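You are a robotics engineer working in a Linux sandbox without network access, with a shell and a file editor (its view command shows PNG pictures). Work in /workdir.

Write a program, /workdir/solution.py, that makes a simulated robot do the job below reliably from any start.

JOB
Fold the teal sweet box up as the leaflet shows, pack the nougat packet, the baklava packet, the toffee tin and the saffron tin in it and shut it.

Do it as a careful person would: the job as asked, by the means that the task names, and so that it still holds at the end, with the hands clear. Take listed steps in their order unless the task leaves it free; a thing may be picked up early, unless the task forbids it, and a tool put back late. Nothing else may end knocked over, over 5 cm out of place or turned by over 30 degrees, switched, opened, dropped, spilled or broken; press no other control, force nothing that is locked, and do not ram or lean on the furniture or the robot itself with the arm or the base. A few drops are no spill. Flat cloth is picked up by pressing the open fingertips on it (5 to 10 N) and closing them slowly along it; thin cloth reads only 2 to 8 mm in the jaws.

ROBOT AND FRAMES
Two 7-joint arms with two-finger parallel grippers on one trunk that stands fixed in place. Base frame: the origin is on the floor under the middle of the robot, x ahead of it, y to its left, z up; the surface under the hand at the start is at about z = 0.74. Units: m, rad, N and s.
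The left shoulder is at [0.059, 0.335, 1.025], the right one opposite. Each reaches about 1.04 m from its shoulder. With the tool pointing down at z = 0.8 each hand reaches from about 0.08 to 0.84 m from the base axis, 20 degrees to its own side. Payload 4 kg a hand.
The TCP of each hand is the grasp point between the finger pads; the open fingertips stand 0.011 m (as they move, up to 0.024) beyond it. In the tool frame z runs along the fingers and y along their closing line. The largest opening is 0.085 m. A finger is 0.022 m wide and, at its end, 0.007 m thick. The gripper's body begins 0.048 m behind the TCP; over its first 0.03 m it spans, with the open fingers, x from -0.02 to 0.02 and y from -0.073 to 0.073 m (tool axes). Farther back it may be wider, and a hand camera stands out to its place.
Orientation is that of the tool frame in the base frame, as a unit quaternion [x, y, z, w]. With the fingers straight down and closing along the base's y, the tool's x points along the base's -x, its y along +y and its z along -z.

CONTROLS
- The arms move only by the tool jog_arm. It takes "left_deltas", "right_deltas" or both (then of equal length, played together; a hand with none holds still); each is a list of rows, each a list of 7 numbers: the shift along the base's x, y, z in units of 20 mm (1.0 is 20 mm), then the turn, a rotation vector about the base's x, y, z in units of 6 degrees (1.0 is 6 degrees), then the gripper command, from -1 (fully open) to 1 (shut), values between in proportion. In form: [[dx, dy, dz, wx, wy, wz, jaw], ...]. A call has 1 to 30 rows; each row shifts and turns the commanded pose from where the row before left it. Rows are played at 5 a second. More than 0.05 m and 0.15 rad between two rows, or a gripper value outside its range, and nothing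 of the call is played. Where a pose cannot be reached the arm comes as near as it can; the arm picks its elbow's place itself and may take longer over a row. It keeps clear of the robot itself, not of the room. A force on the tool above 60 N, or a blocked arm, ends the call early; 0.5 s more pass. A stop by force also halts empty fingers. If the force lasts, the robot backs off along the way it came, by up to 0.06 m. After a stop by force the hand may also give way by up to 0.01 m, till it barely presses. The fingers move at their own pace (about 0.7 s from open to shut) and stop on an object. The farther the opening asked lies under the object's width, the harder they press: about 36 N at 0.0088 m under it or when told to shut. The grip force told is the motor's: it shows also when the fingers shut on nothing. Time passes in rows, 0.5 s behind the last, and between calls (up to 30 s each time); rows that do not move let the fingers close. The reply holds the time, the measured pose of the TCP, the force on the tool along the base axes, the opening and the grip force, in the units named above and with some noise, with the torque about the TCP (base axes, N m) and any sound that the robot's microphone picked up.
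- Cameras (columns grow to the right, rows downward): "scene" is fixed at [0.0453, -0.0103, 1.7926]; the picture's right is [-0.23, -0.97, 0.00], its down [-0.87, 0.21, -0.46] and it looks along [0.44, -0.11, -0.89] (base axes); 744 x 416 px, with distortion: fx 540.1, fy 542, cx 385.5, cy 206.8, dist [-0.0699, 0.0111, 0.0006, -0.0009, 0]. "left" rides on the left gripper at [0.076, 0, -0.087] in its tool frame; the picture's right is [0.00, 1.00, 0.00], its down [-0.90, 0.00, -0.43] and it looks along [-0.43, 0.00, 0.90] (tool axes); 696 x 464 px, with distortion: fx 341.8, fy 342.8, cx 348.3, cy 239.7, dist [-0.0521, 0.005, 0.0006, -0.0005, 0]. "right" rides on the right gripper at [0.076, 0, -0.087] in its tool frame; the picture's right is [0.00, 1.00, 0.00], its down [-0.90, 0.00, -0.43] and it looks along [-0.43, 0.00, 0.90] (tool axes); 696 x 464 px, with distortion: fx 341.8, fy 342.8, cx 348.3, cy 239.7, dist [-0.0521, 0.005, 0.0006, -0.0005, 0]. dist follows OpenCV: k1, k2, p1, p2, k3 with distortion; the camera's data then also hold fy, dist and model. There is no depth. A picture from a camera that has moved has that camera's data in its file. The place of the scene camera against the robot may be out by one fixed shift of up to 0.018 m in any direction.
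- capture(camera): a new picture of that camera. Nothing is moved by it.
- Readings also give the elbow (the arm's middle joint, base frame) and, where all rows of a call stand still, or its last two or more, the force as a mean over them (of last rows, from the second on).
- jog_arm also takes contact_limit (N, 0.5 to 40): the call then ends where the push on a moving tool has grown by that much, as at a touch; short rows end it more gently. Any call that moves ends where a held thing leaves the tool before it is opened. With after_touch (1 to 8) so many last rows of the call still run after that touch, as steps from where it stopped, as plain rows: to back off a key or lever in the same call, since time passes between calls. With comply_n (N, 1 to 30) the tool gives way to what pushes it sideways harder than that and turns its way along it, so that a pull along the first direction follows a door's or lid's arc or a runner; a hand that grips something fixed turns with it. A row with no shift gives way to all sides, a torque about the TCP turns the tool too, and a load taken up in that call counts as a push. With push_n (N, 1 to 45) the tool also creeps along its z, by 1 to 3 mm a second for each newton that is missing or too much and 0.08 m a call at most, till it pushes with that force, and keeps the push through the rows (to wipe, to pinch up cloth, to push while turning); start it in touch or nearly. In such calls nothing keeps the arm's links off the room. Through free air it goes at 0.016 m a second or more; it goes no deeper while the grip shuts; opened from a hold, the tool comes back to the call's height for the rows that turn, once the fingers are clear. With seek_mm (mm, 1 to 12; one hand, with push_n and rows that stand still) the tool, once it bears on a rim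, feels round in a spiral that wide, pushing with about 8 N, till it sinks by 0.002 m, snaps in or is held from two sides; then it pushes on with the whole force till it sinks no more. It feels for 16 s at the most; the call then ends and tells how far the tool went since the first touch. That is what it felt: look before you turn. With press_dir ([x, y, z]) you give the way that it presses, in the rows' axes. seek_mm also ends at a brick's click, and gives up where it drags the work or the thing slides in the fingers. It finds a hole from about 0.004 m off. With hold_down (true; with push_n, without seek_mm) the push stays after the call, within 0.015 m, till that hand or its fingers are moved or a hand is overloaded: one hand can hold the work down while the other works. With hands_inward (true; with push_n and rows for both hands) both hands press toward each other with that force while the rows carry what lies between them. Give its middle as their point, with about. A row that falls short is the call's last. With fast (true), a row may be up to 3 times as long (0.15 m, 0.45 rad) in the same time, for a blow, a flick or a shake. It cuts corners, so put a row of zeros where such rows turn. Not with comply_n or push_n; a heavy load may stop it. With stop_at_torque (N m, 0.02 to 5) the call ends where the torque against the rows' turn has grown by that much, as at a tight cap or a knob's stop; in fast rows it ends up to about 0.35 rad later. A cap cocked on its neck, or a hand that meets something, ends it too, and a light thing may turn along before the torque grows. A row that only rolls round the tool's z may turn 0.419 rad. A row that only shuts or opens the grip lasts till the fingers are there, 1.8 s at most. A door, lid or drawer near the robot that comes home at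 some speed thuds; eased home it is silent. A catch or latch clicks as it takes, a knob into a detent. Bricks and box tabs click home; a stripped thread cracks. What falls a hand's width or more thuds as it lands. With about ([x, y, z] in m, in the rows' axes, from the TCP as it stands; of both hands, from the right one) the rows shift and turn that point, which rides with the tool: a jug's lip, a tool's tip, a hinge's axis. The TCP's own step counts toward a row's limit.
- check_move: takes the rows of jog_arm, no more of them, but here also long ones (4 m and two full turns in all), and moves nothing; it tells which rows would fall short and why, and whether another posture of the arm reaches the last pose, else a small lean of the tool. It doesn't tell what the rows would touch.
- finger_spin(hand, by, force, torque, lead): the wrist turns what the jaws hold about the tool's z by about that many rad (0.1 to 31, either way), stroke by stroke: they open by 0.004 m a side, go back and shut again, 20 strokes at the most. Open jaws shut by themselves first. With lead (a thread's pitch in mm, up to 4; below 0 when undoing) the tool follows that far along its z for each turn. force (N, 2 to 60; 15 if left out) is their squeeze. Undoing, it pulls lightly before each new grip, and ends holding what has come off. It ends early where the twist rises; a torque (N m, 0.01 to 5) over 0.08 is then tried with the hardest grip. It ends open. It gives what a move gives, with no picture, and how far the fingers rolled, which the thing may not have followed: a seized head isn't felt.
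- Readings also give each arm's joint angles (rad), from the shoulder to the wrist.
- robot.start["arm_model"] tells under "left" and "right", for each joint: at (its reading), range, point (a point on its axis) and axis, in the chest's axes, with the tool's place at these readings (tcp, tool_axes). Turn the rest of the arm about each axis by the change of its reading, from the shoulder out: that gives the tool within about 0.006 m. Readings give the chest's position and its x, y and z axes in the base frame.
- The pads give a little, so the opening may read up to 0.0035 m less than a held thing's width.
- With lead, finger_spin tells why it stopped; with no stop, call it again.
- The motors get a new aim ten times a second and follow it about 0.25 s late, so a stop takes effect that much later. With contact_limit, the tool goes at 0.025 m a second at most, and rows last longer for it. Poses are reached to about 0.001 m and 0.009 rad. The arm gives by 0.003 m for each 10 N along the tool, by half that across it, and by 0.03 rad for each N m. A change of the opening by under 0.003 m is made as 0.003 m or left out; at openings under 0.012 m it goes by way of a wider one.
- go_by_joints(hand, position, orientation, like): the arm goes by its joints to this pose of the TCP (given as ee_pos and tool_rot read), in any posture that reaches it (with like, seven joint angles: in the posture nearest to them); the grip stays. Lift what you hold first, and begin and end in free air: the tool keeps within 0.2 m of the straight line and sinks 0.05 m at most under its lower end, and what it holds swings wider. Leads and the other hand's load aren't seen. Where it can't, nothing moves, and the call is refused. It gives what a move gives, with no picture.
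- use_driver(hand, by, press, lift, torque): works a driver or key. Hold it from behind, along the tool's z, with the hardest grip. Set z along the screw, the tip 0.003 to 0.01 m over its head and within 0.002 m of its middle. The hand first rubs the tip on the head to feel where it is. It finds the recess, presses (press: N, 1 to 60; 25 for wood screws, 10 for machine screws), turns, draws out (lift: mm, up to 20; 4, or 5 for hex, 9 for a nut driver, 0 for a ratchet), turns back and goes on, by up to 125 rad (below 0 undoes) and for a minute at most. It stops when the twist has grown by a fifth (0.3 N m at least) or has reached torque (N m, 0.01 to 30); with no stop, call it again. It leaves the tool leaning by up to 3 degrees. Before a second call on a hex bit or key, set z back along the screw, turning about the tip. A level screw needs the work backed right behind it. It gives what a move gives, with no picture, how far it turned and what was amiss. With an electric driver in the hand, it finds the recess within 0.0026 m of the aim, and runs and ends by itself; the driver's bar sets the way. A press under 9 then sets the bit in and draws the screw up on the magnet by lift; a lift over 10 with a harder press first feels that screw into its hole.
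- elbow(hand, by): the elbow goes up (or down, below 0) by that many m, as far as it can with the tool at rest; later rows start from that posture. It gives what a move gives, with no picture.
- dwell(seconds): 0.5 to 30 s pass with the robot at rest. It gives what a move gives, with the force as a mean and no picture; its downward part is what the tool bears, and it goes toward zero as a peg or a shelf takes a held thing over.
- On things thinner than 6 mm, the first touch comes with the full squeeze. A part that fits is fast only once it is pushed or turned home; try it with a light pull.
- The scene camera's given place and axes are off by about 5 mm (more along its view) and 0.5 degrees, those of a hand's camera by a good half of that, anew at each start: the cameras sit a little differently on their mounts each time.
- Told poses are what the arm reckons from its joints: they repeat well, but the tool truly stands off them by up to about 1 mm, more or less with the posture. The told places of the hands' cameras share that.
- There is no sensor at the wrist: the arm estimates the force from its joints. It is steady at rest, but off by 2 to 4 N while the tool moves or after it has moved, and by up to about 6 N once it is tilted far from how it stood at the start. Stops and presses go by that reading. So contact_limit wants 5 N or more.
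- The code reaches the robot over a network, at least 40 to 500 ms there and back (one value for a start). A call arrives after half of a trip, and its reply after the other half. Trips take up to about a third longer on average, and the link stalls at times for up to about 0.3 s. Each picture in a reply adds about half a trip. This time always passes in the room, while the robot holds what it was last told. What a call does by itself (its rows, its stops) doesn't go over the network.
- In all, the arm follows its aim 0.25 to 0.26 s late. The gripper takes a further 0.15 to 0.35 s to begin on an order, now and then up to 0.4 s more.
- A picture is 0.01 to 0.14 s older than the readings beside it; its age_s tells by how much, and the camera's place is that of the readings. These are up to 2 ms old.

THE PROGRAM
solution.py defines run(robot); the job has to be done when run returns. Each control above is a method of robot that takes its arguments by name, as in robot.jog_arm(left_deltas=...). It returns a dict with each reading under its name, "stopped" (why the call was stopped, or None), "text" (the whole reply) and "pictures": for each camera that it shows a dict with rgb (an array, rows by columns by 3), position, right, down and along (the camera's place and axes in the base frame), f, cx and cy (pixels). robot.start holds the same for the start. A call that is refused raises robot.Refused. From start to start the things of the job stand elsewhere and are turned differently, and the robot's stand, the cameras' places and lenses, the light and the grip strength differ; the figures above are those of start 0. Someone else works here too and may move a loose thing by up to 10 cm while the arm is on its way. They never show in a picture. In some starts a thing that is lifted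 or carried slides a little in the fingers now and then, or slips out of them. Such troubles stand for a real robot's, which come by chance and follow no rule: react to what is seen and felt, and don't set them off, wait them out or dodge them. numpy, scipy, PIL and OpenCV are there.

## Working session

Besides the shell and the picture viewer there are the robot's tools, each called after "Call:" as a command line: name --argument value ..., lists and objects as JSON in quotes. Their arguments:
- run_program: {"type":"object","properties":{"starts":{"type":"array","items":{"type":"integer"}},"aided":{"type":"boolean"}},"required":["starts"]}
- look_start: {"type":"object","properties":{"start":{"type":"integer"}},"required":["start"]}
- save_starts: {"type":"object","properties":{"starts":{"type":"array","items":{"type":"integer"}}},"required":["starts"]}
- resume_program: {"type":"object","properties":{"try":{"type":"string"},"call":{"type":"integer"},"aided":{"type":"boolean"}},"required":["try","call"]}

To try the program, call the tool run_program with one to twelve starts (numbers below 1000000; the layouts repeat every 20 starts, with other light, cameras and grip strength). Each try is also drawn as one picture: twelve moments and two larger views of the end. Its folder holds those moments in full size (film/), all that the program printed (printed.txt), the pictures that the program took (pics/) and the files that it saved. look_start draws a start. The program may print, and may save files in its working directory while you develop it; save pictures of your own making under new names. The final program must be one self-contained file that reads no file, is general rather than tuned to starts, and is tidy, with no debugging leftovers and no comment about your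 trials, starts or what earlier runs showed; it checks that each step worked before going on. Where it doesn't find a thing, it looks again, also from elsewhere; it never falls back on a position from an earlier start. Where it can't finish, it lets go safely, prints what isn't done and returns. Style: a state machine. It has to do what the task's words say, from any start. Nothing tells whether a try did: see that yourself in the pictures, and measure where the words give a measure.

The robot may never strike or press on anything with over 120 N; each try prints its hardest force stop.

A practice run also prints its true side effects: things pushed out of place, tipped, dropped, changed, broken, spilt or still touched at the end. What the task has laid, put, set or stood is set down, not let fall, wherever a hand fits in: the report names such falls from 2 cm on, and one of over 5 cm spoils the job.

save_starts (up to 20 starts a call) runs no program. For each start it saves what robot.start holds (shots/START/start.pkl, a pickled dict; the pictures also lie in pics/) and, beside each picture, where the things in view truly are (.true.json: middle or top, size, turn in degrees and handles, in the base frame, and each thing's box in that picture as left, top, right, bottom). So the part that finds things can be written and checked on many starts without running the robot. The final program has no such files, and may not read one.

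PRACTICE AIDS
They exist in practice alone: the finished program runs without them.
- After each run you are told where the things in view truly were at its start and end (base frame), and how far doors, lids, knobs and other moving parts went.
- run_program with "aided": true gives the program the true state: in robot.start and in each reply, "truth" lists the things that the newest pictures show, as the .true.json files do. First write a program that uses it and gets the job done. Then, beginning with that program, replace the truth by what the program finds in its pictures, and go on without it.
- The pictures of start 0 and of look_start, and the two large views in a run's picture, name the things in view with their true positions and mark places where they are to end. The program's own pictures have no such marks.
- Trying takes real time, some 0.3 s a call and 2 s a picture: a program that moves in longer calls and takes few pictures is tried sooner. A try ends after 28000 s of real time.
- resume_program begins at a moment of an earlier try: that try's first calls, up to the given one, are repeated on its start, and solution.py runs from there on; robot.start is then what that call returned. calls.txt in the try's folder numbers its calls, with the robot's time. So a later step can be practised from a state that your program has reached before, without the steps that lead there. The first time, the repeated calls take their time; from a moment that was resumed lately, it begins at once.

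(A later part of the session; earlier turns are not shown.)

```bash
cd /workdir/dev; cat lib.py; cat mk.sh logs.sh
```

```text
import time
import numpy as np
import cv2
from scipy.spatial.transform import Rotation as Rot
np.set_printoptions(suppress=True, linewidth=200, formatter={'float_kind': lambda x: f'{x:.4g}'})
_log = None
def print(*a):
    global _log
    if _log is None: _log = open('log.txt', 'w')
    _log.write(' '.join(str(x) for x in a) + '\n'); _log.flush()
L, R = HANDS = ("left", "right")
DOWN = np.diag([-1.0, 1.0, -1.0])
TIP = 24.5
KEEP = np.nan
def sind(a): return np.sin(np.radians(a))
def cosd(a): return np.cos(np.radians(a))
def turn(rotvec): return Rot.from_rotvec(np.radians(rotvec)).as_matrix()
def attitude(pose): return turn([-pose[5], pose[4], 0]) @ turn([0, 0, pose[3]]) @ DOWN
def at(u=KEEP, v=KEEP, w=KEEP, spin=KEEP, lean=(KEEP, KEEP), gap=KEEP):
    return np.array([u, v, w, spin, *lean, gap], float)

class Frame:
    def __init__(self, x, y, yaw, z=744.0):
        self.o, self.yaw, self.R = np.array([x, y, z], float), yaw, turn([0, 0, yaw])
    def point(self, p): return np.asarray(p, float) @ self.R.T + self.o
    def local(self, p): return (np.asarray(p, float) - self.o) @ self.R
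    def to_base(self, q): return np.array([*self.point(q[:3]), q[3] + self.yaw, *(self.R[:2, :2] @ q[4:6]), q[6]])
    def from_base(self, q): return np.array([*self.local(q[:3]), q[3] - self.yaw, *(q[4:6] @ self.R[:2, :2]), q[6]])

class Short(Exception): pass
class Arms:
    def __init__(self, robot):
        self.robot, self.last = robot, robot.start
        self.frame = Frame(0, 0, 0)
        self.cmd = {}
        for h in HANDS:
            j7 = robot.start[h + "_joint angles"][6]
            guess = np.degrees(2.5 - j7) * (1 if h == L else -1)
            g = robot.start[h + "_finger_gap"] * 1000
            self.cmd[h] = at(spin=guess, gap=0 if g < 3 else min(g, 85))
            self.sync(h)
        self.truth = {}
        self.note(robot.start)
    def measured(self, h):
        M = Rot.from_quat(self.last[h + "_tool_rot"]).as_matrix()
        up = -M[:, 2]
        side = np.hypot(up[0], up[1])
        lean = up[:2] / max(side, 1e-9) * np.degrees(np.arctan2(side, up[2]))
        S = turn([-lean[1], lean[0], 0]).T @ M @ DOWN
        spin = np.degrees(np.arctan2(S[1, 0], S[0, 0]))
        spin += 360 * np.round((self.cmd[h][3] - spin) / 360)
        return np.array([*(np.array(self.last[h + "_ee_pos"]) * 1000 + TIP * M[:, 2]), spin, *lean, self.last[h + "_finger_gap"] * 1000])
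    def sync(self, h): self.cmd[h] = np.append(self.measured(h)[:6], self.cmd[h][6])
    def pose(self, h): return self.frame.from_base(self.measured(h))
    def aim(self, h): return self.frame.from_base(self.cmd[h])
    def force(self, h): return np.array(self.last[h + "_ft_force"]) @ self.frame.R
    def note(self, r):
        self.live = {t["name"] for t in r.get("truth", []) or []}
        for t in r.get("truth", []) or []:
            self.truth[t["name"]] = t
    def take(self, r):
        self.last = r; self.note(r)
        with open("joints.txt", "a") as f:
            f.write(repr([r["clock"]] + [[r[h + "_joint angles"], r[h + "_elbow"], [round(float(x), 1) for x in self.pose(h)]] for h in HANDS] + [{k: v.get("now", v.get("centre")) for k, v in self.truth.items() if k in self.live}]) + "\n")
        return r
    @staticmethod
    def row(a, b):
        Ma, Mb = attitude(a), attitude(b)
        shift = b[:3] - TIP * Mb[:, 2] - a[:3] + TIP * Ma[:, 2]
        return [float(x) for x in (*(shift / 20), *(np.degrees(Rot.from_matrix(Mb @ Ma.T).as_rotvec()) / 6), np.clip(1 - b[6] / 42.5, -1, 1))]
    def move(self, left=(), right=(), step=44, swing=8, jaw=99, check=False, **kw):
        if kw.get('fast'): swing *= 2.8
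        ways = {h: list(w) for h, w in zip(HANDS, (left, right)) if len(w)}
        poses = {h: [self.aim(h)] for h in ways}
        for i in range(max(map(len, ways.values()))):
            goals = {h: np.where(np.isnan(w[i]), poses[h][-1], w[i]) if i < len(w) else poses[h][-1] for h, w in ways.items()}
            n = 1
            for h, goal in goals.items():
                d = goal - poses[h][-1]
                tilt = np.hypot(d[4], d[5])
                angle = np.hypot(d[3], tilt) + abs(d[3]) * 0.0 + min(abs(d[3]), tilt) * 0.4
                n = max(n, int(np.ceil(max((np.linalg.norm(d[:3]) + 0.43 * tilt) / step, angle / swing, abs(d[6]) / jaw) - 1e-6)))
            for h, goal in goals.items():
                poses[h] += list(np.linspace(poses[h][-1], goal, n + 1)[1:])
        poses = {h: [self.frame.to_base(q) for q in qs] for h, qs in poses.items()}
        for i in range(0, len(next(iter(poses.values()))) - 1, 30):
            rows = {h + "_deltas": [self.row(a, b) for a, b in zip(qs[i:i + 30], qs[i + 1:i + 31])] for h, qs in poses.items()}
            if check:
                print("CHECK", self.robot.check_move(**rows)["text"]); return
            r = self.take(self.robot.jog_arm(**rows, **kw))
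            for h, qs in poses.items(): self.cmd[h] = qs[i:i + 31][-1]
            extra = [e for e in r["text"].split("\n") if e and not e.startswith(("clock", "left_", "right_", "chest", "stop", "left joints", "right joints", "hardest", "elbow"))]
            if extra: print("   NOTE", " / ".join(extra)[:400])
            short = "out of reach" in r["text"]
            if r["stopped"] or short:
                for h in HANDS if r['stopped'] else ways: self.sync(h)
                if short: self.show("SHORT"); print(*[self.last[h + "_joint angles"] for h in HANDS]); raise Short()
                break
        return r
    def go(self, h, *way, **kw): return self.move(**{h: way}, **kw)
    def give(self, h): return self.pose(h)[:3] - self.aim(h)[:3]
    def cap(self, c):
        r = self.robot.capture(camera=c); self.note(r)
        return r["pictures"][c]
    def angles(self):
        short = lambda k: "".join(w[0] for w in k.replace("teal sweet box ", "").split())
        now = {short(k): round(v["now"]) for k, v in self.truth.items() if "now" in v}
        old, self.shown = getattr(self, "shown", {}), now
        return " ".join(f"{k}={v}" for k, v in now.items() if abs(v - old.get(k, 0)) > 1)
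    def show(self, tag="", *hands):
        r = self.last
        I = lambda a: ",".join(f"{x:.0f}" for x in np.round(a) + 0.0)
        b = self.truth.get("teal sweet box", {})
        c = [*self.frame.local(np.array(b["centre"]) * 1000)[:2], (b['yaw'] % 360) - 180 - self.frame.yaw, b.get("tilt", 0)] if b else [0]
        print(f"{tag} t{r.get('clock'):.0f}" + (" STOP " + r["stopped"][8:60] if r.get("stopped") else ""), *[f"{h[0]} {I(self.pose(h)[:3])} d{I(self.give(h))} F{I(self.force(h))}" + (f" g{self.pose(h)[6]:.1f}" if self.pose(h)[6] > 0.5 else "") for h in hands or HANDS], self.angles(), "box" + I(c) if np.abs(c).max() > 1.5 else "")

PIV = {"": (0, 0), "inner wall": (0, 170), "wall top": (0, 143.1), "front wall": (0, 115.8), "lid": (0, -226.2), "back wall": (0, -116), "lid flap": (0, -332.1),
       "left lid wing": (110.5, -229.5), "right lid wing": (-110.5, -229.5), "left front ear": (120.5, 117.3), "right front ear": (-120.5, 117.3),
       "left side": (120.9, 0), "right side": (-120.9, 0), "left back ear": (120.3, -115.5), "right back ear": (-120.3, -115.5)}
def true_frame(A):
    a, b = [], []
    for k, uv in PIV.items():
        t = A.truth.get(("teal sweet box " + k).strip())
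        if t and t["name"] in A.live and abs(t["centre"][2] - 0.7455) < 0.0012:
            a.append(uv); b.append(np.array(t["centre"][:2]) * 1000)
    a, b = np.array(a), np.array(b)
    if len(a) < 3:
        t = A.truth["teal sweet box"]; A.frame = Frame(t["centre"][0] * 1000, t["centre"][1] * 1000, (t["yaw"] % 360) - 180); return
    ac, bc = a - a.mean(0), b - b.mean(0)
    th = np.degrees(np.arctan2((ac[:, 0] * bc[:, 1] - ac[:, 1] * bc[:, 0]).sum(), (ac * bc).sum()))
    A.frame = Frame(*(b.mean(0) - turn([0, 0, th])[:2, :2] @ a.mean(0)), th)
LAYOUTS = [(0.493,-0.027),(0.609,-0.049),(0.506,0.046),(0.461,0.033),(0.447,0.043),(0.649,0.129),(0.462,0.139),(0.656,0.044),(0.565,-0.034),(0.493,0.194),(0.586,0.065),(0.561,0.018),(0.604,-0.018),(0.633,0.126),(0.601,0.048),(0.534,0.099),(0.589,0.002),(0.498,-0.003),(0.506,0.13),(0.559,-0.014)]
def layout(A):
    return int(np.argmin(np.linalg.norm(np.array(LAYOUTS) - A.truth["teal sweet box"]["centre"][:2], axis=1)))
#!/bin/bash
cd /workdir/dev; cat lib.py "$@" > /workdir/solution.py
#!/bin/bash
cd /workdir; date; n=$(ls runs | sed 's/_.*//' | sort -n | tail -1); n=${1:-$n}
for d in runs/${n}_*; do echo "== $d"; cat $d/log.txt; done
```

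```bash
cd /workdir/dev; cat st.py; cat e18.py
```

```text
SHOULDER = {L: np.array([59, 335, 1025]), R: np.array([59, -335, 1025])}
UP = np.array([0, 0, 1.0])
STILL = at()
def shift(u=0, v=0, w=0, gap=0): return at(u, v, w, 0, (0, 0), gap)
def stretch(A, h, pose):
    q = A.frame.to_base(at(*pose[:3], 0, pose[4:6], 0))
    return np.linalg.norm(q[:3] - 334 * attitude(q)[:, 2] - SHOULDER[h])
def reachable(A, h, pose, most=720, least=300, upto=0):
    pose = pose.copy()
    while stretch(A, h, pose) > most and pose[4] > -40: pose[4] -= 1
    while stretch(A, h, pose) < least and pose[4] < upto: pose[4] += 1
    return pose
def compliance(A, h, pose):
    dx, dy = (A.frame.point(pose[:3]) - SHOULDER[h])[:2] / 1000
    return np.array([[0.58, 0, 0.5 * dx], [0, 0.58, 0.4 * dy], [0.5 * dx, 0.4 * dy, 0.3 + dx * dx + dy * dy]])
def loaded(A, h, pose, force):
    """The aim that leaves the tip at pose under this force on it."""
    return np.concatenate([pose[:3] - compliance(A, h, pose) @ force, pose[3:]])

class Hold:
    """A shut hand that presses a panel on the mat."""
    def __init__(self, A, h, u, v, lean):
        self.A, self.h = A, h
        side = 1 if h == L else -1
        self.pose = reachable(A, h, at(u, v, 0, side * 270, (-8, side * lean), 0), least=480, upto=8)
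        self.pose[2] = 3 + 11 * sind(lean) + 6 * abs(sind(self.pose[4]))
        self.n = min(32, 25 / compliance(A, h, self.pose)[2, 2])
    def above(self, w=80): return self.pose + shift(w=w)
    def against(self, push=(0, 0)): return loaded(self.A, self.h, self.pose, np.array([*push, self.n]))

class Edge:
    """Poses of a fingertip about a crease: d is how far its leading face stands outside the crease."""
    def __init__(self, A, h, crease, out, length, spin, half, overhang=5):
        self.A, self.h, self.length, self.spin = A, h, length, spin
        self.out, self.crease = np.array([*out, 0], float), np.array([*crease, 0], float)
        self.lean = reachable(A, h, at(*(self.crease + self.out * (length + half + 6)), spin, -self.out[:2] * overhang))[4:6]
        tilt = -np.dot(self.lean, out)
        self.half = half * cosd(tilt) + 3 * np.tan(np.radians(tilt))
        self.crease[2] = half * sind(tilt)
    def at(self, d, w): return at(*(self.crease + self.out * (d + self.half) + UP * w), self.spin, self.lean, 0)
    def arc(self, a, push, down=0):
        along, across = self.out * cosd(a) + UP * sind(a), UP * cosd(a) - self.out * sind(a)
        return loaded(self.A, self.h, self.at(self.length * cosd(a), self.length * sind(a)), push * along - min(2, a / 6) * across + down * UP)

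def stroke(A, edge, hold, steps):
    """Steps of (angle, push, down), with the holding hand bearing against the push."""
    A.move(**{edge.h: [edge.arc(*s) for s in steps], hold.h: [hold.against(-0.55 * s[1] * cosd(s[0]) * edge.out[:2]) for s in steps]})

def land(A, edge, hold):
    n = edge.length + 6
    A.move(**{edge.h: [edge.at(n, 45), edge.at(n, 9), edge.at(n, -3), STILL], hold.h: [hold.against()]})
    z0 = A.pose(edge.h)[2] - edge.crease[2]
    edge.crease[2] += z0
    return z0

def lift_edge(A, edge, hold, tag, arcs):
    h = edge.h
    push = arcs[0][1]
    for attempt in range(4):
        z0 = land(A, edge, hold)
        stroke(A, edge, hold, [(0, 0, 3), (0, push / 2, 3), (0, push, 2)] + arcs)
        A.show(f"{tag} z0 {z0:.1f} give {A.give(h) @ edge.out:.1f}")
        if A.give(h) @ edge.out > 2.5 or "Fake" in str(type(A.robot)): return True
        A.move(**{h: [at(w=45)], hold.h: [hold.against()]})
        true_frame(A)
    raise Short()

def rising(push, top=38):
    return [(a, push * min(1, 1.55 - a / 40)) for a in (4, 8, 11, 13.5, 16, 18.5, 21, 24, 28, 33, top)]

def fold_panel(A, e, hold, push, tag, flat=False):
    lift_edge(A, e, hold, tag, rising(push))
    n, k = e.length, e.length / 47
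    way = [e.at(n + 5, 31 * k), e.at(n + 9, 12), e.at(n + 5, 2), e.at(n - 3, 2), e.at(38 * k, 3)] + [e.at(d * k, w * k) for d, w in ((35, 9), (30, 16), (20, 23), (3, 27), (-13, 26))]
    if flat is None: way[-1:] = [e.at(-5, 25), STILL]
    else: way += [e.at(-22, 18), e.at(-28, 10), e.at(-31, 0), STILL] if flat else [e.at(-24, 25)]
    A.move(**{e.h: way, hold.h: [hold.against()] * 4 + [hold.against(-4 * e.out[:2])]}); A.show(" over", e.h)

def fold_side(A, s, hold):
    e = Edge(A, L, (s * 96.5, 18), (s, 0), 47, 180, 11, 1)
    fold_panel(A, e, hold, 22 if s < 0 else 18, f"side{s}")
    return e

def ear_pose(A, h, s, e, a, spin0, w=None, r=42):
    off = np.interp(a, (140, 172), (12, 7))
    u = 100 - r * sind(a) + off * cosd(a) + 14 * max(0, 1 - a / 30)
    v = 88 + r * cosd(a) + off * sind(a)
    return reachable(A, h, at(s * u, e * v, 9 + 8 * sind(a) if w is None else w, spin0 + s * e * a * 0.45, (s * 12 * cosd(a), e * (16 + 4 * sind(a))), 0))

def fold_ear(A, h, s, e, spin0, most=145):
    p = ear_pose(A, h, s, e, 0, spin0); p[0] += s * 8; p = reachable(A, h, p)
    A.go(h, p + shift(w=75), STILL, p + shift(w=40), p, *[ear_pose(A, h, s, e, a, spin0) for a in (0, 20, 45, 70, 95, 120, 145, 160, 172)], STILL, step=30); A.show(f"ear{s}{e}", h)
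    A.go(h, ear_pose(A, h, s, e, 140, spin0), ear_pose(A, h, s, e, 110, spin0), ear_pose(A, h, s, e, 80, spin0), at(v=e * 120, w=85, spin=spin0 + s * e * 20))

def jaws(u, v, w, spin, lean, gap):
    """The pose that has the open fingertips on either side of (u, v, w)."""
    pose = at(u, v, w, spin, lean, gap)
    pose[:3] += attitude(pose)[:, 2] * (57.1 - np.sqrt(57.1 ** 2 - max(gap / 2 - 4.9, 0) ** 2))
    return pose

def pinch_side(A, s, v, press):
    p = at(s * 96.5, v, 18, -270, (0, -20), 0)
    while stretch(A, R, p) > 712 and p[5] > -40: p[5] -= 1
    wide = p + shift(s * 16, gap=44)
    A.go(R, wide + shift(0, -20, 65), wide)
    A.go(R, p + shift(s * 2, gap=9), p, STILL, STILL, loaded(A, R, p, press * UP), jaw=12); A.show(f"pinch {s} {p[5]}")
    return p

def release_side(A, p):
    A.go(R, p, p + shift(gap=22), STILL, STILL, p + shift(0, -15, 65, 22))

def front_first(A, U, hold):
    e = Edge(A, L, (U, 143), (0, 1), 50, 180, 6, 5)
    lift_edge(A, e, hold, "front", [(a, 12) for a in (4, 8, 12, 16, 20, 27, 32, 40, 46)] + [(53, 9), (60, 7)])
    way = lambda *pts: [reachable(A, L, at(U, v, z, 180, (0, l))) for v, z, l in pts]
    A.move(left=[e.at(16, 43)] + way((185, 44, 5), (206, 24, 18), (206, 7, 30)), right=[hold.against()]); A.show(" out", L)
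    A.go(L, *way((196, 6, 30), (192, 9, 30), (187, 15, 30), (179, 22, 30), (164, 28, 30), (146, 31, 30), (133, 29, 30), (124, 24, 30)), step=20); A.show(" over", L)
    def grip(fw, slope, r=20, gap=0):
        v, w = np.array([91.5, 1.5]) + 48.2 * np.array([cosd(fw), sind(fw)]) + r * np.array([cosd(slope), sind(slope)])
        return reachable(A, L, jaws(U, v, w, 180, (0, 90 - slope), gap))
    A.go(L, *way((146, 33, 30), (172, 40, 30), (184, 56, 28)), grip(0, 63, 72), grip(0, 63, 72, 44), STILL, STILL, grip(0, 63, 22, 44)); A.show(" fork", L)
    A.go(L, grip(0, 63, 20, 8), grip(0, 63), STILL, STILL, jaw=14); A.show(" pinch", L)
    A.go(L, *[grip(*x) for x in ((12, 68), (24, 75), (36, 82), (50, 88), (62, 92), (74, 95))], STILL); A.show(" pull")
    A.go(L, grip(52, 92), grip(32, 88), grip(32, 88, gap=26), STILL, STILL, grip(32, 88, 70, 26)); A.show(" let go", L)
    A.move(left=[at(U, 150, 98, gap=0), *way((180, 75, 25), (168, 34, 33))], right=[hold.above(0), hold.above(70)]); A.show(" rest", L)

def front_roll(A, U):
    way = lambda u, *pts: [reachable(A, L, at(u, v, z, 180, (4, l))) for v, z, l in pts]
    A.go(L, *way(U, (166, 32, 33)))
    p = pinch_side(A, -1, -20, 10)
    A.go(L, *way(U, (146, 30, 35), (135, 38, 35), (121, 47, 35), (105, 55, 34), (88, 62, 31)), step=18); A.show(" raise")
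    A.go(L, *way(U, (70, 64, 25), (58, 62, 20), (53, 59, 18)), step=14); A.show(" hook")
    release_side(A, p); A.show("near free", L)
    p = pinch_side(A, 1, -55, 0)
    A.go(L, *way(U, (51, 50, 18), (49, 40, 18)), step=8); A.show(" down")
    release_side(A, p); A.show("far free", L)

def lock(A, U):
    lean = reachable(A, L, at(55, 75, 15, 180, (12, 0)))[4]
    bite = lambda inner, outer, w, l=0: jaws(55, (inner + outer) / 2, w + 11 * abs(sind(lean)), 180, (lean, l), outer - inner)
    finger = lambda v, w, l=-20: reachable(A, R, at(-52, v, w, -270, (-10, l), 0))
    A.move(left=[at(lean=(max(lean, 4), 22))], right=[at(0, -70, 100, gap=0), finger(10, 85), finger(46, 62), finger(47, 38)]); A.show("take over")
    A.go(L, at(U, 50, 52), at(50, 72, 80, 180, (lean, 8)), bite(44, 99, 75), STILL, STILL, bite(44, 99, 54), bite(44, 98, 40)); A.show("touch")
    A.move(right=[finger(48, 30), finger(50, 22), finger(54, 15)], left=[bite(44, 97, 36), bite(47, 95, 28), bite(52, 94, 22)]); A.show("both")
    hold = Hold(A, R, -38, 5, 24); hold.n = 20
    A.move(right=[finger(35, 16), hold.above(8), hold.above(0), hold.against()], left=[STILL, bite(56, 94, 17, -2), bite(61, 94, 13, -5), bite(66, 94, 9, -7)]); A.show("held")
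    for attempt in range(4):
        A.go(L, bite(86, 86.1, 10, -7), STILL, STILL); A.show(" shut", L)
        A.go(L, bite(86, 86.1, 11, 4), bite(86, 86.1, 12, 15), STILL, swing=6); A.show(" lean", L)
        A.go(L, bite(88, 88.1, 11, 0), STILL); A.show(" square", L)
        if A.pose(L)[6] < 11: break
    top = finger(86, 58, -12)
    A.go(R, hold.above(0), hold.above(60), top + shift(w=14), top)
    for n in (30, 42):
        r = A.move(right=[loaded(A, R, top - shift(w=4), n * UP), STILL], left=[STILL, at(gap=13), STILL, STILL, STILL]); A.show(f"press {n}")
        if "click" in r["text"]: break
        A.go(L, at(gap=0), STILL, STILL, STILL)
    A.go(L, at(gap=26), STILL, STILL)
    A.move(right=[top, top + shift(w=30)], left=[STILL, at(w=85)]); A.show("locked")

def back_ear(A, s):
    def pose(a, r=40, off=15, w=24):
        return reachable(A, R, at(s * (96.5 - r * sind(a) + off * cosd(a)), -88 - r * cosd(a) - off * sind(a), w, -180, (0, -10), 0))
    A.go(R, pose(0, off=24, w=75), pose(0, off=24), *[pose(a) for a in (0, 30, 60, 90, 120)], pose(150, off=13), pose(172, off=8), STILL, step=24); A.show(f"back ear {s}", R)
    A.go(R, pose(140), pose(100), pose(75, off=18), pose(75, off=18, w=75)); A.show(" off", R)

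def tray_hold(A):
    return Hold(A, L, 0, 42, 22)

def back_ears(A):
    hold = tray_hold(A)
    A.go(R, at(-110, -60, 110, lean=(0, 0), gap=0), at(-130, -140, 110))
    A.go(R, at(spin=-180), swing=23)
    A.go(L, hold.above(85), hold.above(10), hold.against()); A.show("tray")
    for s in (-1, 1): back_ear(A, s)
    return hold

def wings(A, old, U=0):
    hold = Hold(A, L, 45, -228, 24)
    A.move(left=[old.above(0), old.above(85), hold.above(85), hold.above(14), hold.above(0)], right=[at(60, -260, 100), at(-150, -300, 100), at(-155, -260, 70, -180, (0, 0))])
    true_frame(A)
    e = Edge(A, R, (-92, -258), (-1, 0), 40, -180, 11, 1)
    fold_panel(A, e, hold, 21, "near wing", True)
    old, hold = hold, Hold(A, L, -45, -228, 24)
    A.move(right=[e.at(-20, 22), e.at(-3, 38), e.at(10, 80) + shift(v=-50), at(0, -330, 90), reachable(A, R, at(150, -270, 80, -180, (-3, 0)))], left=[old.above(0), old.above(14), STILL, hold.above(14), hold.above(0)])
    true_frame(A)
    e = Edge(A, R, (92, -258), (1, 0), 40, -180, 11, 1)
    fold_panel(A, e, hold, 18, "far wing", True)
    old, hold = hold, Hold(A, L, U, -205, 20)
    A.move(right=[e.at(-20, 22), e.at(-3, 38), e.at(10, 80) + shift(v=-50), at(U, -370, 85, -270, (0, 0))], left=[old.above(0), old.above(14), STILL, hold.above(14), hold.above(0)])
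    true_frame(A)
    e = Edge(A, R, (U, -312.7), (0, -1), 39.3, -270, 11, 1)
    fold_panel(A, e, hold, 20, "flap", None)
    old, hold = hold, tray_hold(A)
    A.move(right=[e.at(15, 28), e.at(28, 40), e.at(20, 75)], left=[old.above(0), old.above(85), hold.above(85), hold.above(10), hold.above(0)]); A.show("flap off", R)
    return hold

def lid_pose(A, a, r, lean, U=0):
    centre, r = (np.array([-91.8, 1.5]), r + 47.9) if a <= 90 else (np.array([-91.8, 49.4]), r)
    tip = centre + r * np.array([-cosd(a), sind(a)]) - 1.5 * np.array([sind(a), cosd(a)]) - 11 * np.array([cosd(lean), sind(lean)])
    return reachable(A, R, at(U, *tip, -270, (0, -lean), 0))

def lid_end(a, beyond=0): return np.array([-91.8, 1.5]) + (220.9 + beyond) * np.array([-cosd(a), sind(a)])

def wedge_pose(A, a, U=0, lean=30):
    corner = lid_end(a, 1.5) + 25 * np.array([sind(lean), -cosd(lean)])
    return reachable(A, R, at(U, *(corner - 11 * np.array([cosd(lean), sind(lean)])), -270, (0, -lean), 0))

def raise_lid(A, hold, U=0):
    def wing(a, pull=0, gap=0, height=16):
        v, w = np.array([-91.8, 1.5]) + (165 + pull) * np.array([-cosd(a), sind(a)]) + height * np.array([sind(a), cosd(a)])
        return reachable(A, R, jaws(-91.5, v, w, -270, (0, 0.8 * a - 20), gap))
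    A.move(right=[wing(0, gap=30, height=70), wing(0, gap=30), wing(0, gap=8), wing(0), STILL, STILL], left=[hold.against()], jaw=20); A.show("pinch wing")
    A.go(R, *[wing(a, p) for a, p in ((4, 1), (10, 3), (18, 4), (26, 4), (34, 3), (45, 2), (56, 1))], step=36); A.show(" lifted")
    A.go(R, wing(44), wing(32), wing(20), wing(20, gap=24), STILL, STILL, wing(20, gap=24, height=62)); A.show(" let go", R)
    start = wedge_pose(A, 12, U) + shift(v=-30)
    A.go(R, at(U, -340, 150, gap=0), start + shift(0, -30, 60), STILL, start, *[wedge_pose(A, a, U) for a in (14, 23, 34, 46, 60)], lid_pose(A, 75, 148, 28, U), lid_pose(A, 90, 148, 22, U), lid_pose(A, 98, 148, 22, U), STILL); A.show(" upright")
    A.go(R, lid_pose(A, 90, 148, 22, U), lid_pose(A, 75, 148, 28, U), *[wedge_pose(A, a, U) for a in (60, 46, 34)], wedge_pose(A, 34, U) + shift(0, -50, 40)); A.show(" rest", R)

def pack(A, h, name, spot, over):
    t = A.truth[name]
    side = 1 if h == L else -1
    u, v, w = A.frame.local(np.array(t["centre"]) * 1000)
    width, height = t["size"][1] * 1000, t["size"][2] * 1000
    spin = side * 270 if "tin" in name else (t["yaw"] - A.frame.yaw - side * 230 + 90) % 180 - 90 + side * 230
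    if "tin" in name and stretch(A, h, at(u, v, 0, 0, (0, 0))) < 300: spin = side * 180
    grasp = reachable(A, h, jaws(u, v, w - height / 2 + 5, spin, (0, 0), width), upto=15)
    wide = min(width + 28, 85)
    A.go(h, at(w=max(A.aim(h)[2], 110)), grasp + shift(w=110, gap=wide - width), STILL); A.cap(h)
    A.go(h, grasp + shift(gap=wide - width), STILL, grasp + shift(gap=8), grasp - shift(gap=3), STILL, STILL); A.show("grasp " + name, h)
    print("   grip", A.last[h + "_gripper_force"])
    lean = turn([0, 0, side * 270 - spin])[:2, :2] @ grasp[4:6]
    place = jaws(*spot, 3 + 5, side * 270, lean, width) - shift(gap=3)
    A.go(h, at(w=over), at(spot[0], spot[1], over, side * 270, lean), place + shift(w=65), STILL); A.show(" carry", h)
    A.go(h, place + shift(w=12), place - shift(w=1), STILL, step=30); A.show(" down", h)
    A.go(h, at(gap=width + 8), STILL, STILL, at(w=110)); A.cap(h)
    t = A.truth[name]; print("   at", A.frame.local(np.array(t["centre"]) * 1000), t["yaw"], t["tilt"])

def pack_all(A, hold):
    A.move(left=[hold.above(0), hold.above(110), at(v=200)], right=[at(w=230)]); A.cap("scene"); true_frame(A)
    pack(A, L, "nougat packet", (35, -26), 85)
    pack(A, L, "toffee tin", (37, 46), 85)
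    A.go(L, at(0, 260, 130, gap=0))
    pack(A, R, "baklava packet", (-35, -26), 235)
    A.go(R, at(w=235), at(v=-350))
    pack(A, R, "saffron tin", (-37, 46), 235)
    A.go(R, at(w=240), at(0, -350, 240, -270, (0, -30), 0))

def on_flap(A, l, lf, s=22, lean=15):
    v, w = np.array([-91.8, 49.4]) + 173 * np.array([sind(l), cosd(l)]) + s * np.array([sind(l + lf), cosd(l + lf)]) + 1.5 * np.array([-cosd(l + lf), sind(l + lf)])
    return reachable(A, L, at(0, v + 11 * cosd(lean), w - 11 * sind(lean), 270, (0, lean), 0))

def close_lid(A, bend=104):
    stop = reachable(A, L, at(0, 105, 14, 270, (0, 28), 0))
    start = wedge_pose(A, 34) + shift(v=-14)
    A.move(left=[stop + shift(0, 35, 70), STILL, stop + shift(v=10), stop], right=[start + shift(0, -40, 60), STILL, start])
    A.go(R, *[wedge_pose(A, a) for a in (34, 46, 60)], *[lid_pose(A, a, 140, l) for a, l in ((75, 28), (90, 22), (110, 20), (130, 22), (145, 25), (158, 25))], STILL); A.show("158")
    A.go(L, stop + shift(v=14), stop + shift(0, 50, 60), at(v=150, w=130), on_flap(A, 68, 47) + shift(w=22), STILL, on_flap(A, 68, 56), STILL); A.cap(L); A.show("handed")
    brace = reachable(A, R, at(0, -93.3 - 11 * cosd(15), 43 - 11 * sind(15), -270, (0, -15), 0))
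    A.go(R, lid_pose(A, 158, 125, 25) + shift(w=25), brace + shift(0, -20, 55), brace + shift(v=-10), STILL, brace, STILL); A.cap(R); A.show("braced")
    def both(l, lf, n): return loaded(A, L, on_flap(A, l, lf), np.array([0, n, 0])), loaded(A, R, brace, np.array([0, -n, 0]))
    for step in ((70, 68, 3), (72, 82, 5), (73, 92, 6.5), (73.5, bend, 8), (76.5, bend, 8), (79.5, bend - 3, 8)):
        l, r = both(*step)
        A.move(left=[l, STILL], right=[r]); A.show(f"tuck {step}")
    A.cap(L)
    A.move(left=[on_flap(A, 80, 92), on_flap(A, 80, 92) + shift(v=14), STILL], right=[brace], step=10); A.show("released")
    top = lambda a: reachable(A, L, at(0, -91.8 + 160 * -cosd(a) + 11 * cosd(15), 50.9 + 160 * sind(a) + 11 * sind(15), 270, (0, 15), 0))
    A.go(L, at(v=115, w=112), top(170) + shift(w=25), STILL); A.show("above")
    for a in (171, 174, 177, 180):
        A.go(L, top(a) - shift(v=21), STILL); A.show(f"{a}")
    A.go(L, loaded(A, L, top(181) - shift(v=21), 6 * UP), STILL); A.show("home")
    A.move(left=[at(w=70), at(0, 150, 200)], right=[brace + shift(v=-15), at(0, -200, 200)]); A.cap("scene"); A.show("off")
    A.take(A.robot.dwell(seconds=10)); A.show("later")

def run(robot):
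    A = Arms(robot)
    k = layout(A)
    true_frame(A)
    hold = Hold(A, R, 40, -12, 24)
    A.move(left=[at(-100, 170, 170, 180, (0, 0), 0)], right=[hold.above(110) + shift(v=-60)], fast=True)
    A.take(robot.elbow(hand=R, by=0.3)); A.take(robot.elbow(hand=L, by=0.3))
    A.cap("scene")
    A.move(left=[at(-160, 18, 80)], right=[hold.above(12), hold.above(0)])
    try:
        e = fold_side(A, -1, hold)
        old, hold = hold, Hold(A, R, -40, -12, 24)
        far = reachable(A, L, at(150, 30, 85, 180, (-5, 0)))
        A.move(left=[e.at(-3, 45), e.at(16, 85) + shift(v=50), at(0, 90, 95), far], right=[old.above(0), old.above(14), hold.above(14), hold.above(0)])
        true_frame(A)
        e = fold_side(A, 1, hold)
        true_frame(A)
        A.move(left=[e.at(-3, 45), e.at(16, 85), reachable(A, L, at(120, 125, 90, 180, (0, 8)))], right=[hold.against()])
        fold_ear(A, L, 1, 1, 180)
        fold_ear(A, L, -1, 1, 180)
        old, hold = hold, Hold(A, R, -10, 8, 24)
        A.move(right=[old.above(0), old.above(12), hold.above(12), hold.above(0)], left=[at(-30, 180, 85)])
        A.cap("scene")
        true_frame(A)
        front_first(A, -10, hold)
        true_frame(A)
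        front_roll(A, 35)
        true_frame(A)
        lock(A, 35)
        true_frame(A)
        hold = back_ears(A)
        A.cap("scene")
        hold = wings(A, hold)
        A.cap("scene"); true_frame(A); A.take(robot.elbow(hand=L, by=0.3))
        raise_lid(A, hold)
        pack_all(A, hold)
        A.cap("scene"); true_frame(A)
        close_lid(A, (102, 108, 114)[k % 3])
    except Short: print("gave up")
```

```bash
cd /workdir/dev; cat e19.py; cat vis.py; cat fake.py; cat clear.py; ls ../runs | tail -30; ls ../runs/031_start4 ../runs/031_start4/pics; cat ../runs/031_start4/log.txt
```

```text
def trial(A, h, hold, name, crease, out, length, spin, tag, push=21, down=2.5, wait=0, couple=1, over=1, lifts=(4, 8, 10.5), ratchet=False, steps=False):
    e = Edge(A, h, crease, out, length, spin, 11, over)
    t = np.cross(UP, e.out)
    gap = 24 if ratchet else 0
    def P(a, f, d=0, yaw=0, roll=0):
        p = e.arc(a, f, d)
        if couple != 1:
            p[2] += (1 - couple) * (compliance(A, h, p) @ (f * e.out))[2]
        if ratchet:
            p[3] += yaw; p[4:6] += t[:2] * roll; p[6] = gap; p[:3] += e.out * 19 * abs(sind(yaw))
        return p
    n = length + 6
    g = shift(gap=gap)
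    A.move(**{h: [e.at(n, 12) + g, e.at(n, -3) + g, STILL], hold.h: [hold.against()]})
    z0 = A.pose(h)[2] - e.crease[2]; e.crease[2] += z0
    if ratchet:
        way = [P(0, 0, down, -4), P(0, push / 2, down, -4), P(0, push, down, -4), P(0, push, 0, -4, 3) + shift(w=1), P(0, push, 0, -4, 6) + shift(w=2), STILL,
               P(0, push, 0, 4, 6) + shift(w=2), STILL, P(3, push, 0, 4, 6) + shift(w=2), P(6, push, 0, 4, 6) + shift(w=2)]
    else:
        way = [P(0, 0, down), P(0, push / 2, down), P(0, push, down)] + [STILL] * wait + [P(a, push) for a in lifts]
    against = [hold.against(), hold.against(-0.27 * push * e.out[:2]), hold.against(-0.55 * push * e.out[:2])]
    def rep(tag):
        th = A.truth["teal sweet box " + name]["now"]
        w = A.pose(h)[2] - e.crease[2] - (2 if ratchet else 0)
        print(f"{tag:8} z0 {z0:4.1f} w {w:4.1f} th {th:4.1f} slip {w - length * sind(th):4.1f} give {A.give(h) @ e.out:4.1f},{A.give(h)[2]:4.1f} F {A.force(h) @ e.out:3.0f},{A.force(h)[2]:3.0f} d {(A.pose(h)[:3] - e.crease) @ e.out - e.half:.1f}")
    if steps:
        for i, p in enumerate(way):
            A.move(**{h: [p], hold.h: [against[min(i, 2)]]}); rep(f" {i}")
    else:
        A.move(**{h: way, hold.h: against}); rep(tag)
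    A.move(**{h: [e.at(n, 9) + g, e.at(n, 14) + g], hold.h: [hold.against()]})
    true_frame(A)

def series(A, *args):
    for tag, kw in (("base", {}), ("wait", dict(wait=2)), ("down", dict(down=9)), ("downwait", dict(down=9, wait=2, lifts=(0, 4, 8, 10.5))), ("nocouple", dict(couple=0, lifts=(3, 6, 9, 12, 14))), ("p14", dict(push=14)), ("p28", dict(push=28)),
                    ("slow", dict(lifts=(0, 1.5, 3, 4.5, 6, 8, 10.5))), ("under", dict(over=-3)), ("over5", dict(over=5)), ("steps", dict(steps=True)), ("ratchet", dict(ratchet=True))):
        trial(A, *args, tag, **kw)

def run(robot):
    A = Arms(robot)
    true_frame(A)
    hold = Hold(A, L, 45, -228, 24)
    A.move(left=[hold.above(150) + shift(v=150), hold.above(110)], right=[at(-150, -330, 170, -180, (0, 0), 0)], fast=True)
    A.take(robot.elbow(hand=R, by=0.3)); A.take(robot.elbow(hand=L, by=0.3))
    A.cap("scene")
    A.move(left=[hold.above(12), hold.above(0)], right=[at(-150, -258, 50)])
    A.cap(R)
    series(A, R, hold, "right lid wing", (-92, -258), (-1, 0), 40, -180)
    old, hold = hold, Hold(A, R, 40, -12, 24)
    A.move(left=[old.above(0), old.above(100), at(-100, 170, 170, 180, (0, 0), 0)], right=[at(w=100), STILL, hold.above(110) + shift(v=-60)])
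    A.move(left=[at(-160, 18, 60)], right=[hold.above(12), hold.above(0)]); A.cap(L)
    series(A, L, hold, "right side", (-96.5, 18), (-1, 0), 47, 180)
import json, cv2, numpy as np
from lib import Frame, turn
def load(path):
    c=json.load(open(path+'.json')); c['rgb']=cv2.imread(path+'.png')[...,::-1].copy()
    for k in ('position','right','down','along','dist'): c[k]=np.array(c[k],float)
    return c
def project(c,P):
    d=np.asarray(P,float)/1000-c['position']
    z=d@c['along']; x=d@c['right']/z; y=d@c['down']/z
    k1,k2,p1,p2,k3=c['dist']; r=x*x+y*y; g=1+r*(k1+r*(k2+r*k3))
    return np.stack([c['f']*(x*g+2*p1*x*y+p2*(r+2*x*x))+c['cx'], c['fy']*(y*g+p1*(r+2*y*y)+2*p2*x*y)+c['cy']],-1)
def rectify(c,B,u0,u1,v0,v1,s,w=3):
    u,v=np.meshgrid(np.arange(u1,u0,-1/s),np.arange(v1,v0,-1/s),indexing='ij')
    m=project(c,B.point(np.stack([u,v,np.full_like(u,w)],-1))).astype(np.float32)
    return cv2.remap(c['rgb'],m[...,0],m[...,1],cv2.INTER_CUBIC)
"""Dry run of solution.py on a contact-free stand-in: checks row limits, counts time."""
import sys, pickle, json, numpy as np, os, importlib.util
from scipy.spatial.transform import Rotation as Rot
class Fake:
    class Refused(Exception): pass
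    def __init__(s, k):
        s.start = pickle.load(open(f'/workdir/shots/{k}/start.pkl', 'rb'))
        tr = {}
        for c in ('scene', 'left', 'right'):
            j = json.load(open(f'/workdir/shots/{k}/pics/000_{c}.true.json'))
            for t in (j if isinstance(j, list) else j.get('things', j.get('truth'))): tr[t['name']] = t
        s.start['truth'] = list(tr.values())
        s.r = dict(s.start); s.r['clock'] = 0.0; s.r['text'] = ''; s.calls = 0
    def jog_arm(s, left_deltas=None, right_deltas=None, **kw):
        r = dict(s.r); n = 0; s.calls += 1
        for h, rows in (('left', left_deltas), ('right', right_deltas)):
            if rows is None: continue
            n = len(rows); assert 1 <= n <= 30
            p = np.array(r[h + '_ee_pos']); q = Rot.from_quat(r[h + '_tool_rot'])
            for w in rows:
                w = np.array(w); assert np.isfinite(w).all(), w
                m = 3 if kw.get('fast') else 1
                m = 2.79 if m == 1 and np.linalg.norm(w[:3]) < 0.01 else m
                assert np.linalg.norm(w[:3]) * .02 <= .05 * m and np.radians(np.linalg.norm(w[3:6]) * 6) <= .15 * m and abs(w[6]) <= 1, w
                p = p + w[:3] * .02; q = Rot.from_rotvec(np.radians(w[3:6] * 6)) * q
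            r[h + '_ee_pos'] = list(p); r[h + '_tool_rot'] = list(q.as_quat()); r[h + '_finger_gap'] = (1 - w[6]) * .0425
        r['clock'] = round(r['clock'] + n * .2 + .65, 1); r['stopped'] = None; s.r = r
        return r
    def go_by_joints(s, hand, position, orientation, like=None):
        s.r = dict(s.r, clock=s.r['clock'] + 4, stopped=None); s.r[hand + '_ee_pos'] = position; s.r[hand + '_tool_rot'] = orientation; return s.r
    def dwell(s, seconds): s.r = dict(s.r, clock=s.r['clock'] + seconds); return s.r
    def elbow(s, hand, by): return s.r
    def capture(s, camera): s.r = dict(s.r, clock=round(s.r['clock'] + .2, 1)); return dict(s.r, pictures=s.start['pictures'])
os.chdir('/workdir/tmp')
for k in sys.argv[1:]:
    sp = importlib.util.spec_from_file_location('sol', '/workdir/solution.py'); m = importlib.util.module_from_spec(sp); sp.loader.exec_module(m)
    f = Fake(int(k)); m.run(f); print(k, 'ok', f.r['clock'], f.calls)
import numpy as np
exec(open('lib.py').read().replace('def print(','def _p(')); exec(open('st.py').read())
from kin import dist
class AA: pass
def arm(A,h,pose,sw):
    q=A.frame.to_base(pose); M=attitude(q); tip=q[:3]; W=tip-334*M[:,2]; S=SHOULDER[h]; d=W-S; n=np.linalg.norm(d); d/=n
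    a=(420**2-314**2+n*n)/(2*n); r=np.sqrt(max(420**2-a*a,0)); up=UP-d*d[2]; up/=np.linalg.norm(up); out=np.cross(up,d)*(1 if h==L else -1)
    E=S+a*d+r*(cosd(sw)*up+sind(sw)*out); F=tip-166*M[:,2]
    return dict(fore=(E,W),wrist=(W,F),grip=(F,tip-84*M[:,2]),cam=(tip+M@[76,0,-111],)*2),n
def gap(A,pl,pr,sl=-10,sr=-20):
    (a,nl),(b,nr)=arm(A,L,pl,sl),arm(A,R,pr,sr)
    return min((round(dist(a[i],b[j])),i,j) for i in a for j in b)
if __name__=='__main__':
  for lu,lv,u in ((-10,-12,-52),(-10,-20,-55),(-20,-20,-55),(0,-25,-55),(-10,-30,-55),(-20,-30,-55),(0,-35,-55)):
    res=[]
    for k in (5,13,7,10,9,18,4,6,1):
        A=AA(); A.frame=Frame(LAYOUTS[k][0]*1000,LAYOUTS[k][1]*1000,0)
        lean=reachable(A,L,at(55,75,15,180,(12,0)))[4]
        pr=reachable(A,R,at(u,88,52,-270,(lu,lv),0))
        g=gap(A,at(55,88,12,180,(lean,0),0),pr); res.append(f"{k}:{g[0]}{g[1][0]}{g[2][0]}({lean:.0f},{pr[4]:.0f})")
    print(lu,lv,*res)
021_start2
022_start2
023_start0
023_start4
023_start5
023_start7
023_start8
023_start9
024_start2
025_start4
025_start5
025_start8
025_start9
026_start2
027_start4
027_start5
027_start8
027_start9
028_start2
029_start2
030_start2
031_start0
031_start4
031_start5
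031_start7
031_start8
031_start9
032_start0
032_start7
032_start9
../runs/031_start4:
calls.txt
film
film.png
joints.txt
log.txt
pics
printed.txt
solution.py

../runs/031_start4/pics:
000_left.json
000_left.png
000_right.json
000_right.png
000_scene.json
000_scene.png
005_scene.json
005_scene.png
026_scene.json
026_scene.png
079_scene.json
079_scene.png
101_scene.json
101_scene.png
111_scene.json
111_scene.png
113_left.json
113_left.png
119_left.json
119_left.png
121_left.json
121_left.png
127_left.json
127_left.png
130_right.json
130_right.png
136_right.json
136_right.png
140_right.json
140_right.png
145_right.json
145_right.png
148_scene.json
148_scene.png
152_left.json
152_left.png
154_right.json
154_right.png
162_left.json
162_left.png
172_scene.json
172_scene.png
side-1 z0 -0.8 give 9.3 t17 l -148,19,25 d-9,1,-2 F-14,0,0 r 39,-12,6 d9,4,20 F7,0,28 rs=32 
 over t20 l -88,18,24 d-4,0,-1 F-7,-1,2 rs=133 
side1 z0 -0.7 give 9.4 t28 l 147,20,27 d9,1,4 F15,-1,2 r -45,-14,6 d-2,3,15 F-8,-4,33 ls=34 rs=67 
 over t31 l 87,19,27 d4,1,2 F6,0,1 ls=130 
ear11 t39 l 86,47,7 d-1,-1,-3 F-5,1,0 ls=48 lfe=171 
ear-11 t49 l -86,47,10 d1,0,0 F-1,0,1 rfe=171 ls=51 rs=61 lfe=88 
front z0 -1.1 give 5.0 t60 l -9,176,41 d2,5,1 F0,9,4 r -12,7,6 d4,3,17 F-1,-2,29 wt=37 iw=18 rfe=92 
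 out t63 l -9,205,7 d1,-1,0 F-2,1,1 wt=15 iw=3 
 over t65 l -8,126,24 d2,2,0 F-2,5,5 wt=41 iw=97 
 fork t68 l -10,148,18 d0,0,-1 F-2,1,1 g44.3 wt=18 iw=47 
 pinch t71 l -9,151,18 d1,3,-1 F-2,4,2 g2.7 iw=43 
 pull t73 l -9,105,68 d1,2,0 F0,6,2 g2.7 r -12,6,6 d4,3,17 F-1,0,29 wt=12 iw=13 fw=72 
 let go t76 l -9,134,96 d1,0,-1 F0,-1,0 g26.0 wt=18 iw=37 fw=34 
 rest t78 l -9,168,33 d1,0,-1 F-4,0,3  
pinch -1 -20.0 t83 l 35,166,32 d0,0,0 F-3,1,2 r -95,-20,21 d3,1,8 F0,-1,13 g2.7 rs=89 box3,0,0,0
 raise t85 l 36,88,62 d1,0,0 F-2,2,2 r -95,-20,21 d3,1,8 F0,-1,12 g2.7 iw=41 fw=84 lfe=100 box3,-1,0,0
 hook t87 l 38,56,63 d3,3,4 F-2,7,8 r -95,-20,21 d3,1,8 F0,-1,13 g2.7 wt=29 iw=48 fw=92 rfe=118 ls=60 lfe=126 box3,-1,0,0
near free t89 l 38,55,62 d3,2,3 F-1,6,7  box3,-1,-1,0
pinch 1 -20.0 t94 l 37,53,59 d2,0,0 F1,2,4 r 97,-55,19 d1,0,1 F2,0,2 g3.2 iw=57 rfe=104 ls=90 rs=78 lfe=98 box2,-2,-1,0
 down t95 l 37,51,53 d2,2,13 F-8,9,28 r 97,-55,19 d1,0,1 F3,0,2 g3.2 iw=66 rfe=107 rs=81 lfe=151 box2,-2,-1,0
far free t98 l 38,50,49 d3,1,9 F-4,6,19 iw=73 rs=84 lfe=123 box2,-2,-1,0
take over t101 l 35,51,47 d3,0,7 F-2,2,15 r -52,48,41 d0,1,3 F-3,-4,8 wt=28 iw=82 rfe=104 ls=87 rs=86 lfe=107 
touch t103 l 55,71,37 d1,0,-1 F-2,1,0 g55.2 r -52,48,40 d0,1,2 F-3,-3,6 wt=30 rfe=102 
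both t105 l 55,73,22 d1,0,0 F-2,0,1 g42.0 r -51,54,24 d1,0,9 F-4,-7,17 wt=39 iw=102 fw=88 rfe=89 ls=85 rs=85 lfe=89 
held t107 l 56,77,17 d1,-3,6 F-2,0,12 g39.7 r -39,5,7 d3,3,10 F0,0,16 wt=32 iw=111 
 shut t108 l 56,82,14 d1,-4,2 F-1,-3,3 g29.2 wt=41 iw=117 
 lean t110 l 57,85,15 d2,-1,1 F-1,-4,2 g17.2 wt=46 iw=121 
 square t112 l 57,89,14 d2,0,1 F-2,1,5 g9.2 wt=58 
press 30 t117 l 56,88,12 d1,0,-1 F0,0,-1 g13.7 r -52,85,51 d5,4,17 F0,-1,24 wt=69 iw=106 
   NOTE heard: click, click
press 42 t121 l 56,88,13 d1,0,-1 F0,1,0 g13.2 r -52,84,49 d7,6,22 F0,-2,33 wt=90 iw=90 
locked t124 l 56,89,85 d1,1,0 F-2,0,-1 g26.0 r -51,86,88 d1,0,0 F-1,-2,-2  
tray t133 l -1,43,6 d6,-3,15 F-2,-1,33 r -130,-140,111 d0,0,1 F0,-2,0  
back ear -1 t136 r -79,-51,25 d4,-1,1 F5,-4,-2 rbe=172 
 off t139 r -61,-115,75 d1,0,0 F0,-1,-1 rbe=90 
back ear 1 t143 r 79,-51,24 d-4,-1,0 F-7,-7,2 lbe=172 
 off t145 r 63,-116,75 d1,0,0 F1,-2,-1 lbe=90 
near wing z0 -0.6 give 0.7 t156 l 47,-229,6 d12,-7,24 F3,-3,30 r -130,-259,24 d-1,0,1 F-1,-1,-2 rlw=5 
near wing z0 -0.1 give 6.2 t163 l 47,-228,6 d12,-7,24 F3,-3,29 r -135,-259,21 d-6,-1,-2 F-12,1,-2 rlw=38 
 over t166 r -75,-259,6 d-3,-1,6 F-10,-2,17 rlw=172 
far wing z0 -0.7 give 7.4 t175 l -45,-228,6 d2,-7,19 F-6,1,29 r 135,-259,23 d7,-1,5 F13,-2,-1 llw=36 rlw=92 
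 over t179 r 74,-259,6 d2,-1,7 F4,-1,10 llw=172 
flap z0 -0.6 give 6.9 t189 l 2,-204,6 d8,-3,19 F0,2,29 r -2,-356,23 d0,-7,2 F0,-14,2 llw=90 lf=36 
 over t192 r -1,-321,25 d-1,-2,0 F2,-7,-2 lf=98 
flap off t195 r -1,-344,76 d-1,0,1 F0,-2,-1 lf=48 box0,4,0,0
pinch wing t201 l 1,39,6 d7,-6,15 F2,-6,27 r -91,-256,18 d0,0,0 F0,-2,-1 g3.2 rlw=90 
 lifted t204 l 0,39,6 d7,-6,15 F1,-5,27 r -93,-171,149 d-1,0,1 F0,-3,-7 g2.7  
 let go t207 r -92,-226,117 d-1,0,1 F-1,-3,-2 g23.9  
 upright t213 l 0,40,6 d7,-6,15 F1,-4,27 r -1,-83,193 d-1,-1,1 F0,-4,0 l=10 
 rest t216 r -1,-324,140 d-1,-1,1 F1,-2,-1  
grasp nougat packet t227 l -81,340,2 d2,0,1 F-1,1,1 g42.0 l=0 bw=31 
   grip 9.6
 carry t231 l 38,-26,71 d3,0,1 F0,1,-1 g41.2  
 down t232 l 38,-26,8 d3,0,3 F-2,-1,6 g41.2  
   at [37.99 -27.69 13] -92.0 0
grasp toffee tin t244 l 41,348,-1 d3,1,0 F0,-1,0 g51.2  
   grip 17.7
 carry t247 l 40,46,69 d3,0,0 F-1,0,-1 g51.2  
 down t248 l 41,46,4 d4,0,1 F-2,-2,5 g51.2  
   at [40.47 44.44 12] -149.0 0
grasp baklava packet t260 r 54,-482,0 d-1,-1,0 F-2,1,-1 g46.0  
   grip 7.7
 carry t265 r -36,-26,71 d-1,0,1 F-1,-1,-1 g46.0  
 down t267 r -35,-26,6 d0,0,2 F-1,-1,0 g45.6  
   at [-35.14 -25.24 13] 88.0 0
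grasp saffron tin t278 r -38,-412,2 d-1,0,1 F-3,-1,0 g52.1  
   grip 17.3
 carry t284 r -38,46,70 d-1,0,1 F-1,-1,-2 g52.1  
 down t285 r -38,46,5 d-1,0,2 F1,0,1 g52.1  
   at [-37.62 45.71 12] 63.0 0
158 t298 l 4,106,14 d4,1,0 F-2,1,2 r 0,28,100 d0,0,1 F-1,-2,1 l=67 
handed t301 l 3,99,100 d3,1,0 F-2,0,4 r 0,28,100 d0,0,1 F-1,-2,0 lf=51 
braced t305 l 3,99,100 d3,1,0 F-2,1,3 r 0,-104,41 d0,0,1 F-1,-4,-2 bw=90 
tuck (70, 68, 3) t306 l 4,97,91 d4,2,0 F-1,3,4 r 0,-103,42 d0,-1,1 F-1,-7,-2 lf=67 
tuck (72, 82, 5) t307 l 4,94,82 d4,3,1 F-1,3,2 r 0,-103,42 d0,-2,1 F-1,-8,-1 l=71 lf=82 
tuck (73, 92, 6.5) t308 l 4,91,77 d4,3,0 F-1,5,4 r 0,-103,42 d0,-3,1 F-1,-10,-1 lf=93 
tuck (73.5, 108, 8) t310 l 4,84,75 d4,3,1 F-2,6,2 r -1,-103,42 d-1,-4,1 F-1,-11,-2 lf=110 
tuck (76.5, 108, 8) t311 l 4,85,66 d4,3,0 F2,5,3 r -1,-102,42 d-1,-3,1 F-1,-9,-2 l=75 lf=113 
tuck (79.5, 105, 8) t312 l 4,87,57 d4,3,1 F0,4,3 r -1,-102,42 d-1,-2,1 F-1,-9,-2 l=78 
released t314 l 3,109,55 d3,1,0 F-1,-1,1 r -1,-104,42 d-1,0,2 F1,-2,-2 l=81 lf=93 bw=88 
above t316 l 4,77,106 d4,1,0 F-2,1,2 r -1,-104,42 d-1,0,2 F1,-3,-2  
171 t317 l 3,57,79 d3,1,0 F-1,1,2 r -1,-104,42 d-1,0,2 F1,-3,-2  
174 t318 l 4,58,71 d4,1,1 F-1,0,3 r -1,-104,42 d-1,0,2 F1,-3,-3 l=86 
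177 t319 l 3,59,63 d3,1,0 F0,-1,3 r -1,-104,42 d-1,0,2 F1,-3,-3 l=89 lf=90 
180 t320 l 3,59,54 d3,1,0 F-2,0,2 r -1,-104,42 d-1,0,2 F1,-3,-3 l=92 lf=88 
home t322 l 3,59,49 d4,1,1 F1,-1,2 r -1,-104,42 d-1,0,2 F1,-2,-3 l=94 lf=86 
off t324 l 3,152,200 d3,2,0 F0,-1,1 r -1,-200,202 d-1,0,2 F-1,-1,-1  
later t335 l 3,151,200 d3,1,0 F0,-1,1 r -1,-200,201 d-1,0,1 F-1,-2,-1  
```

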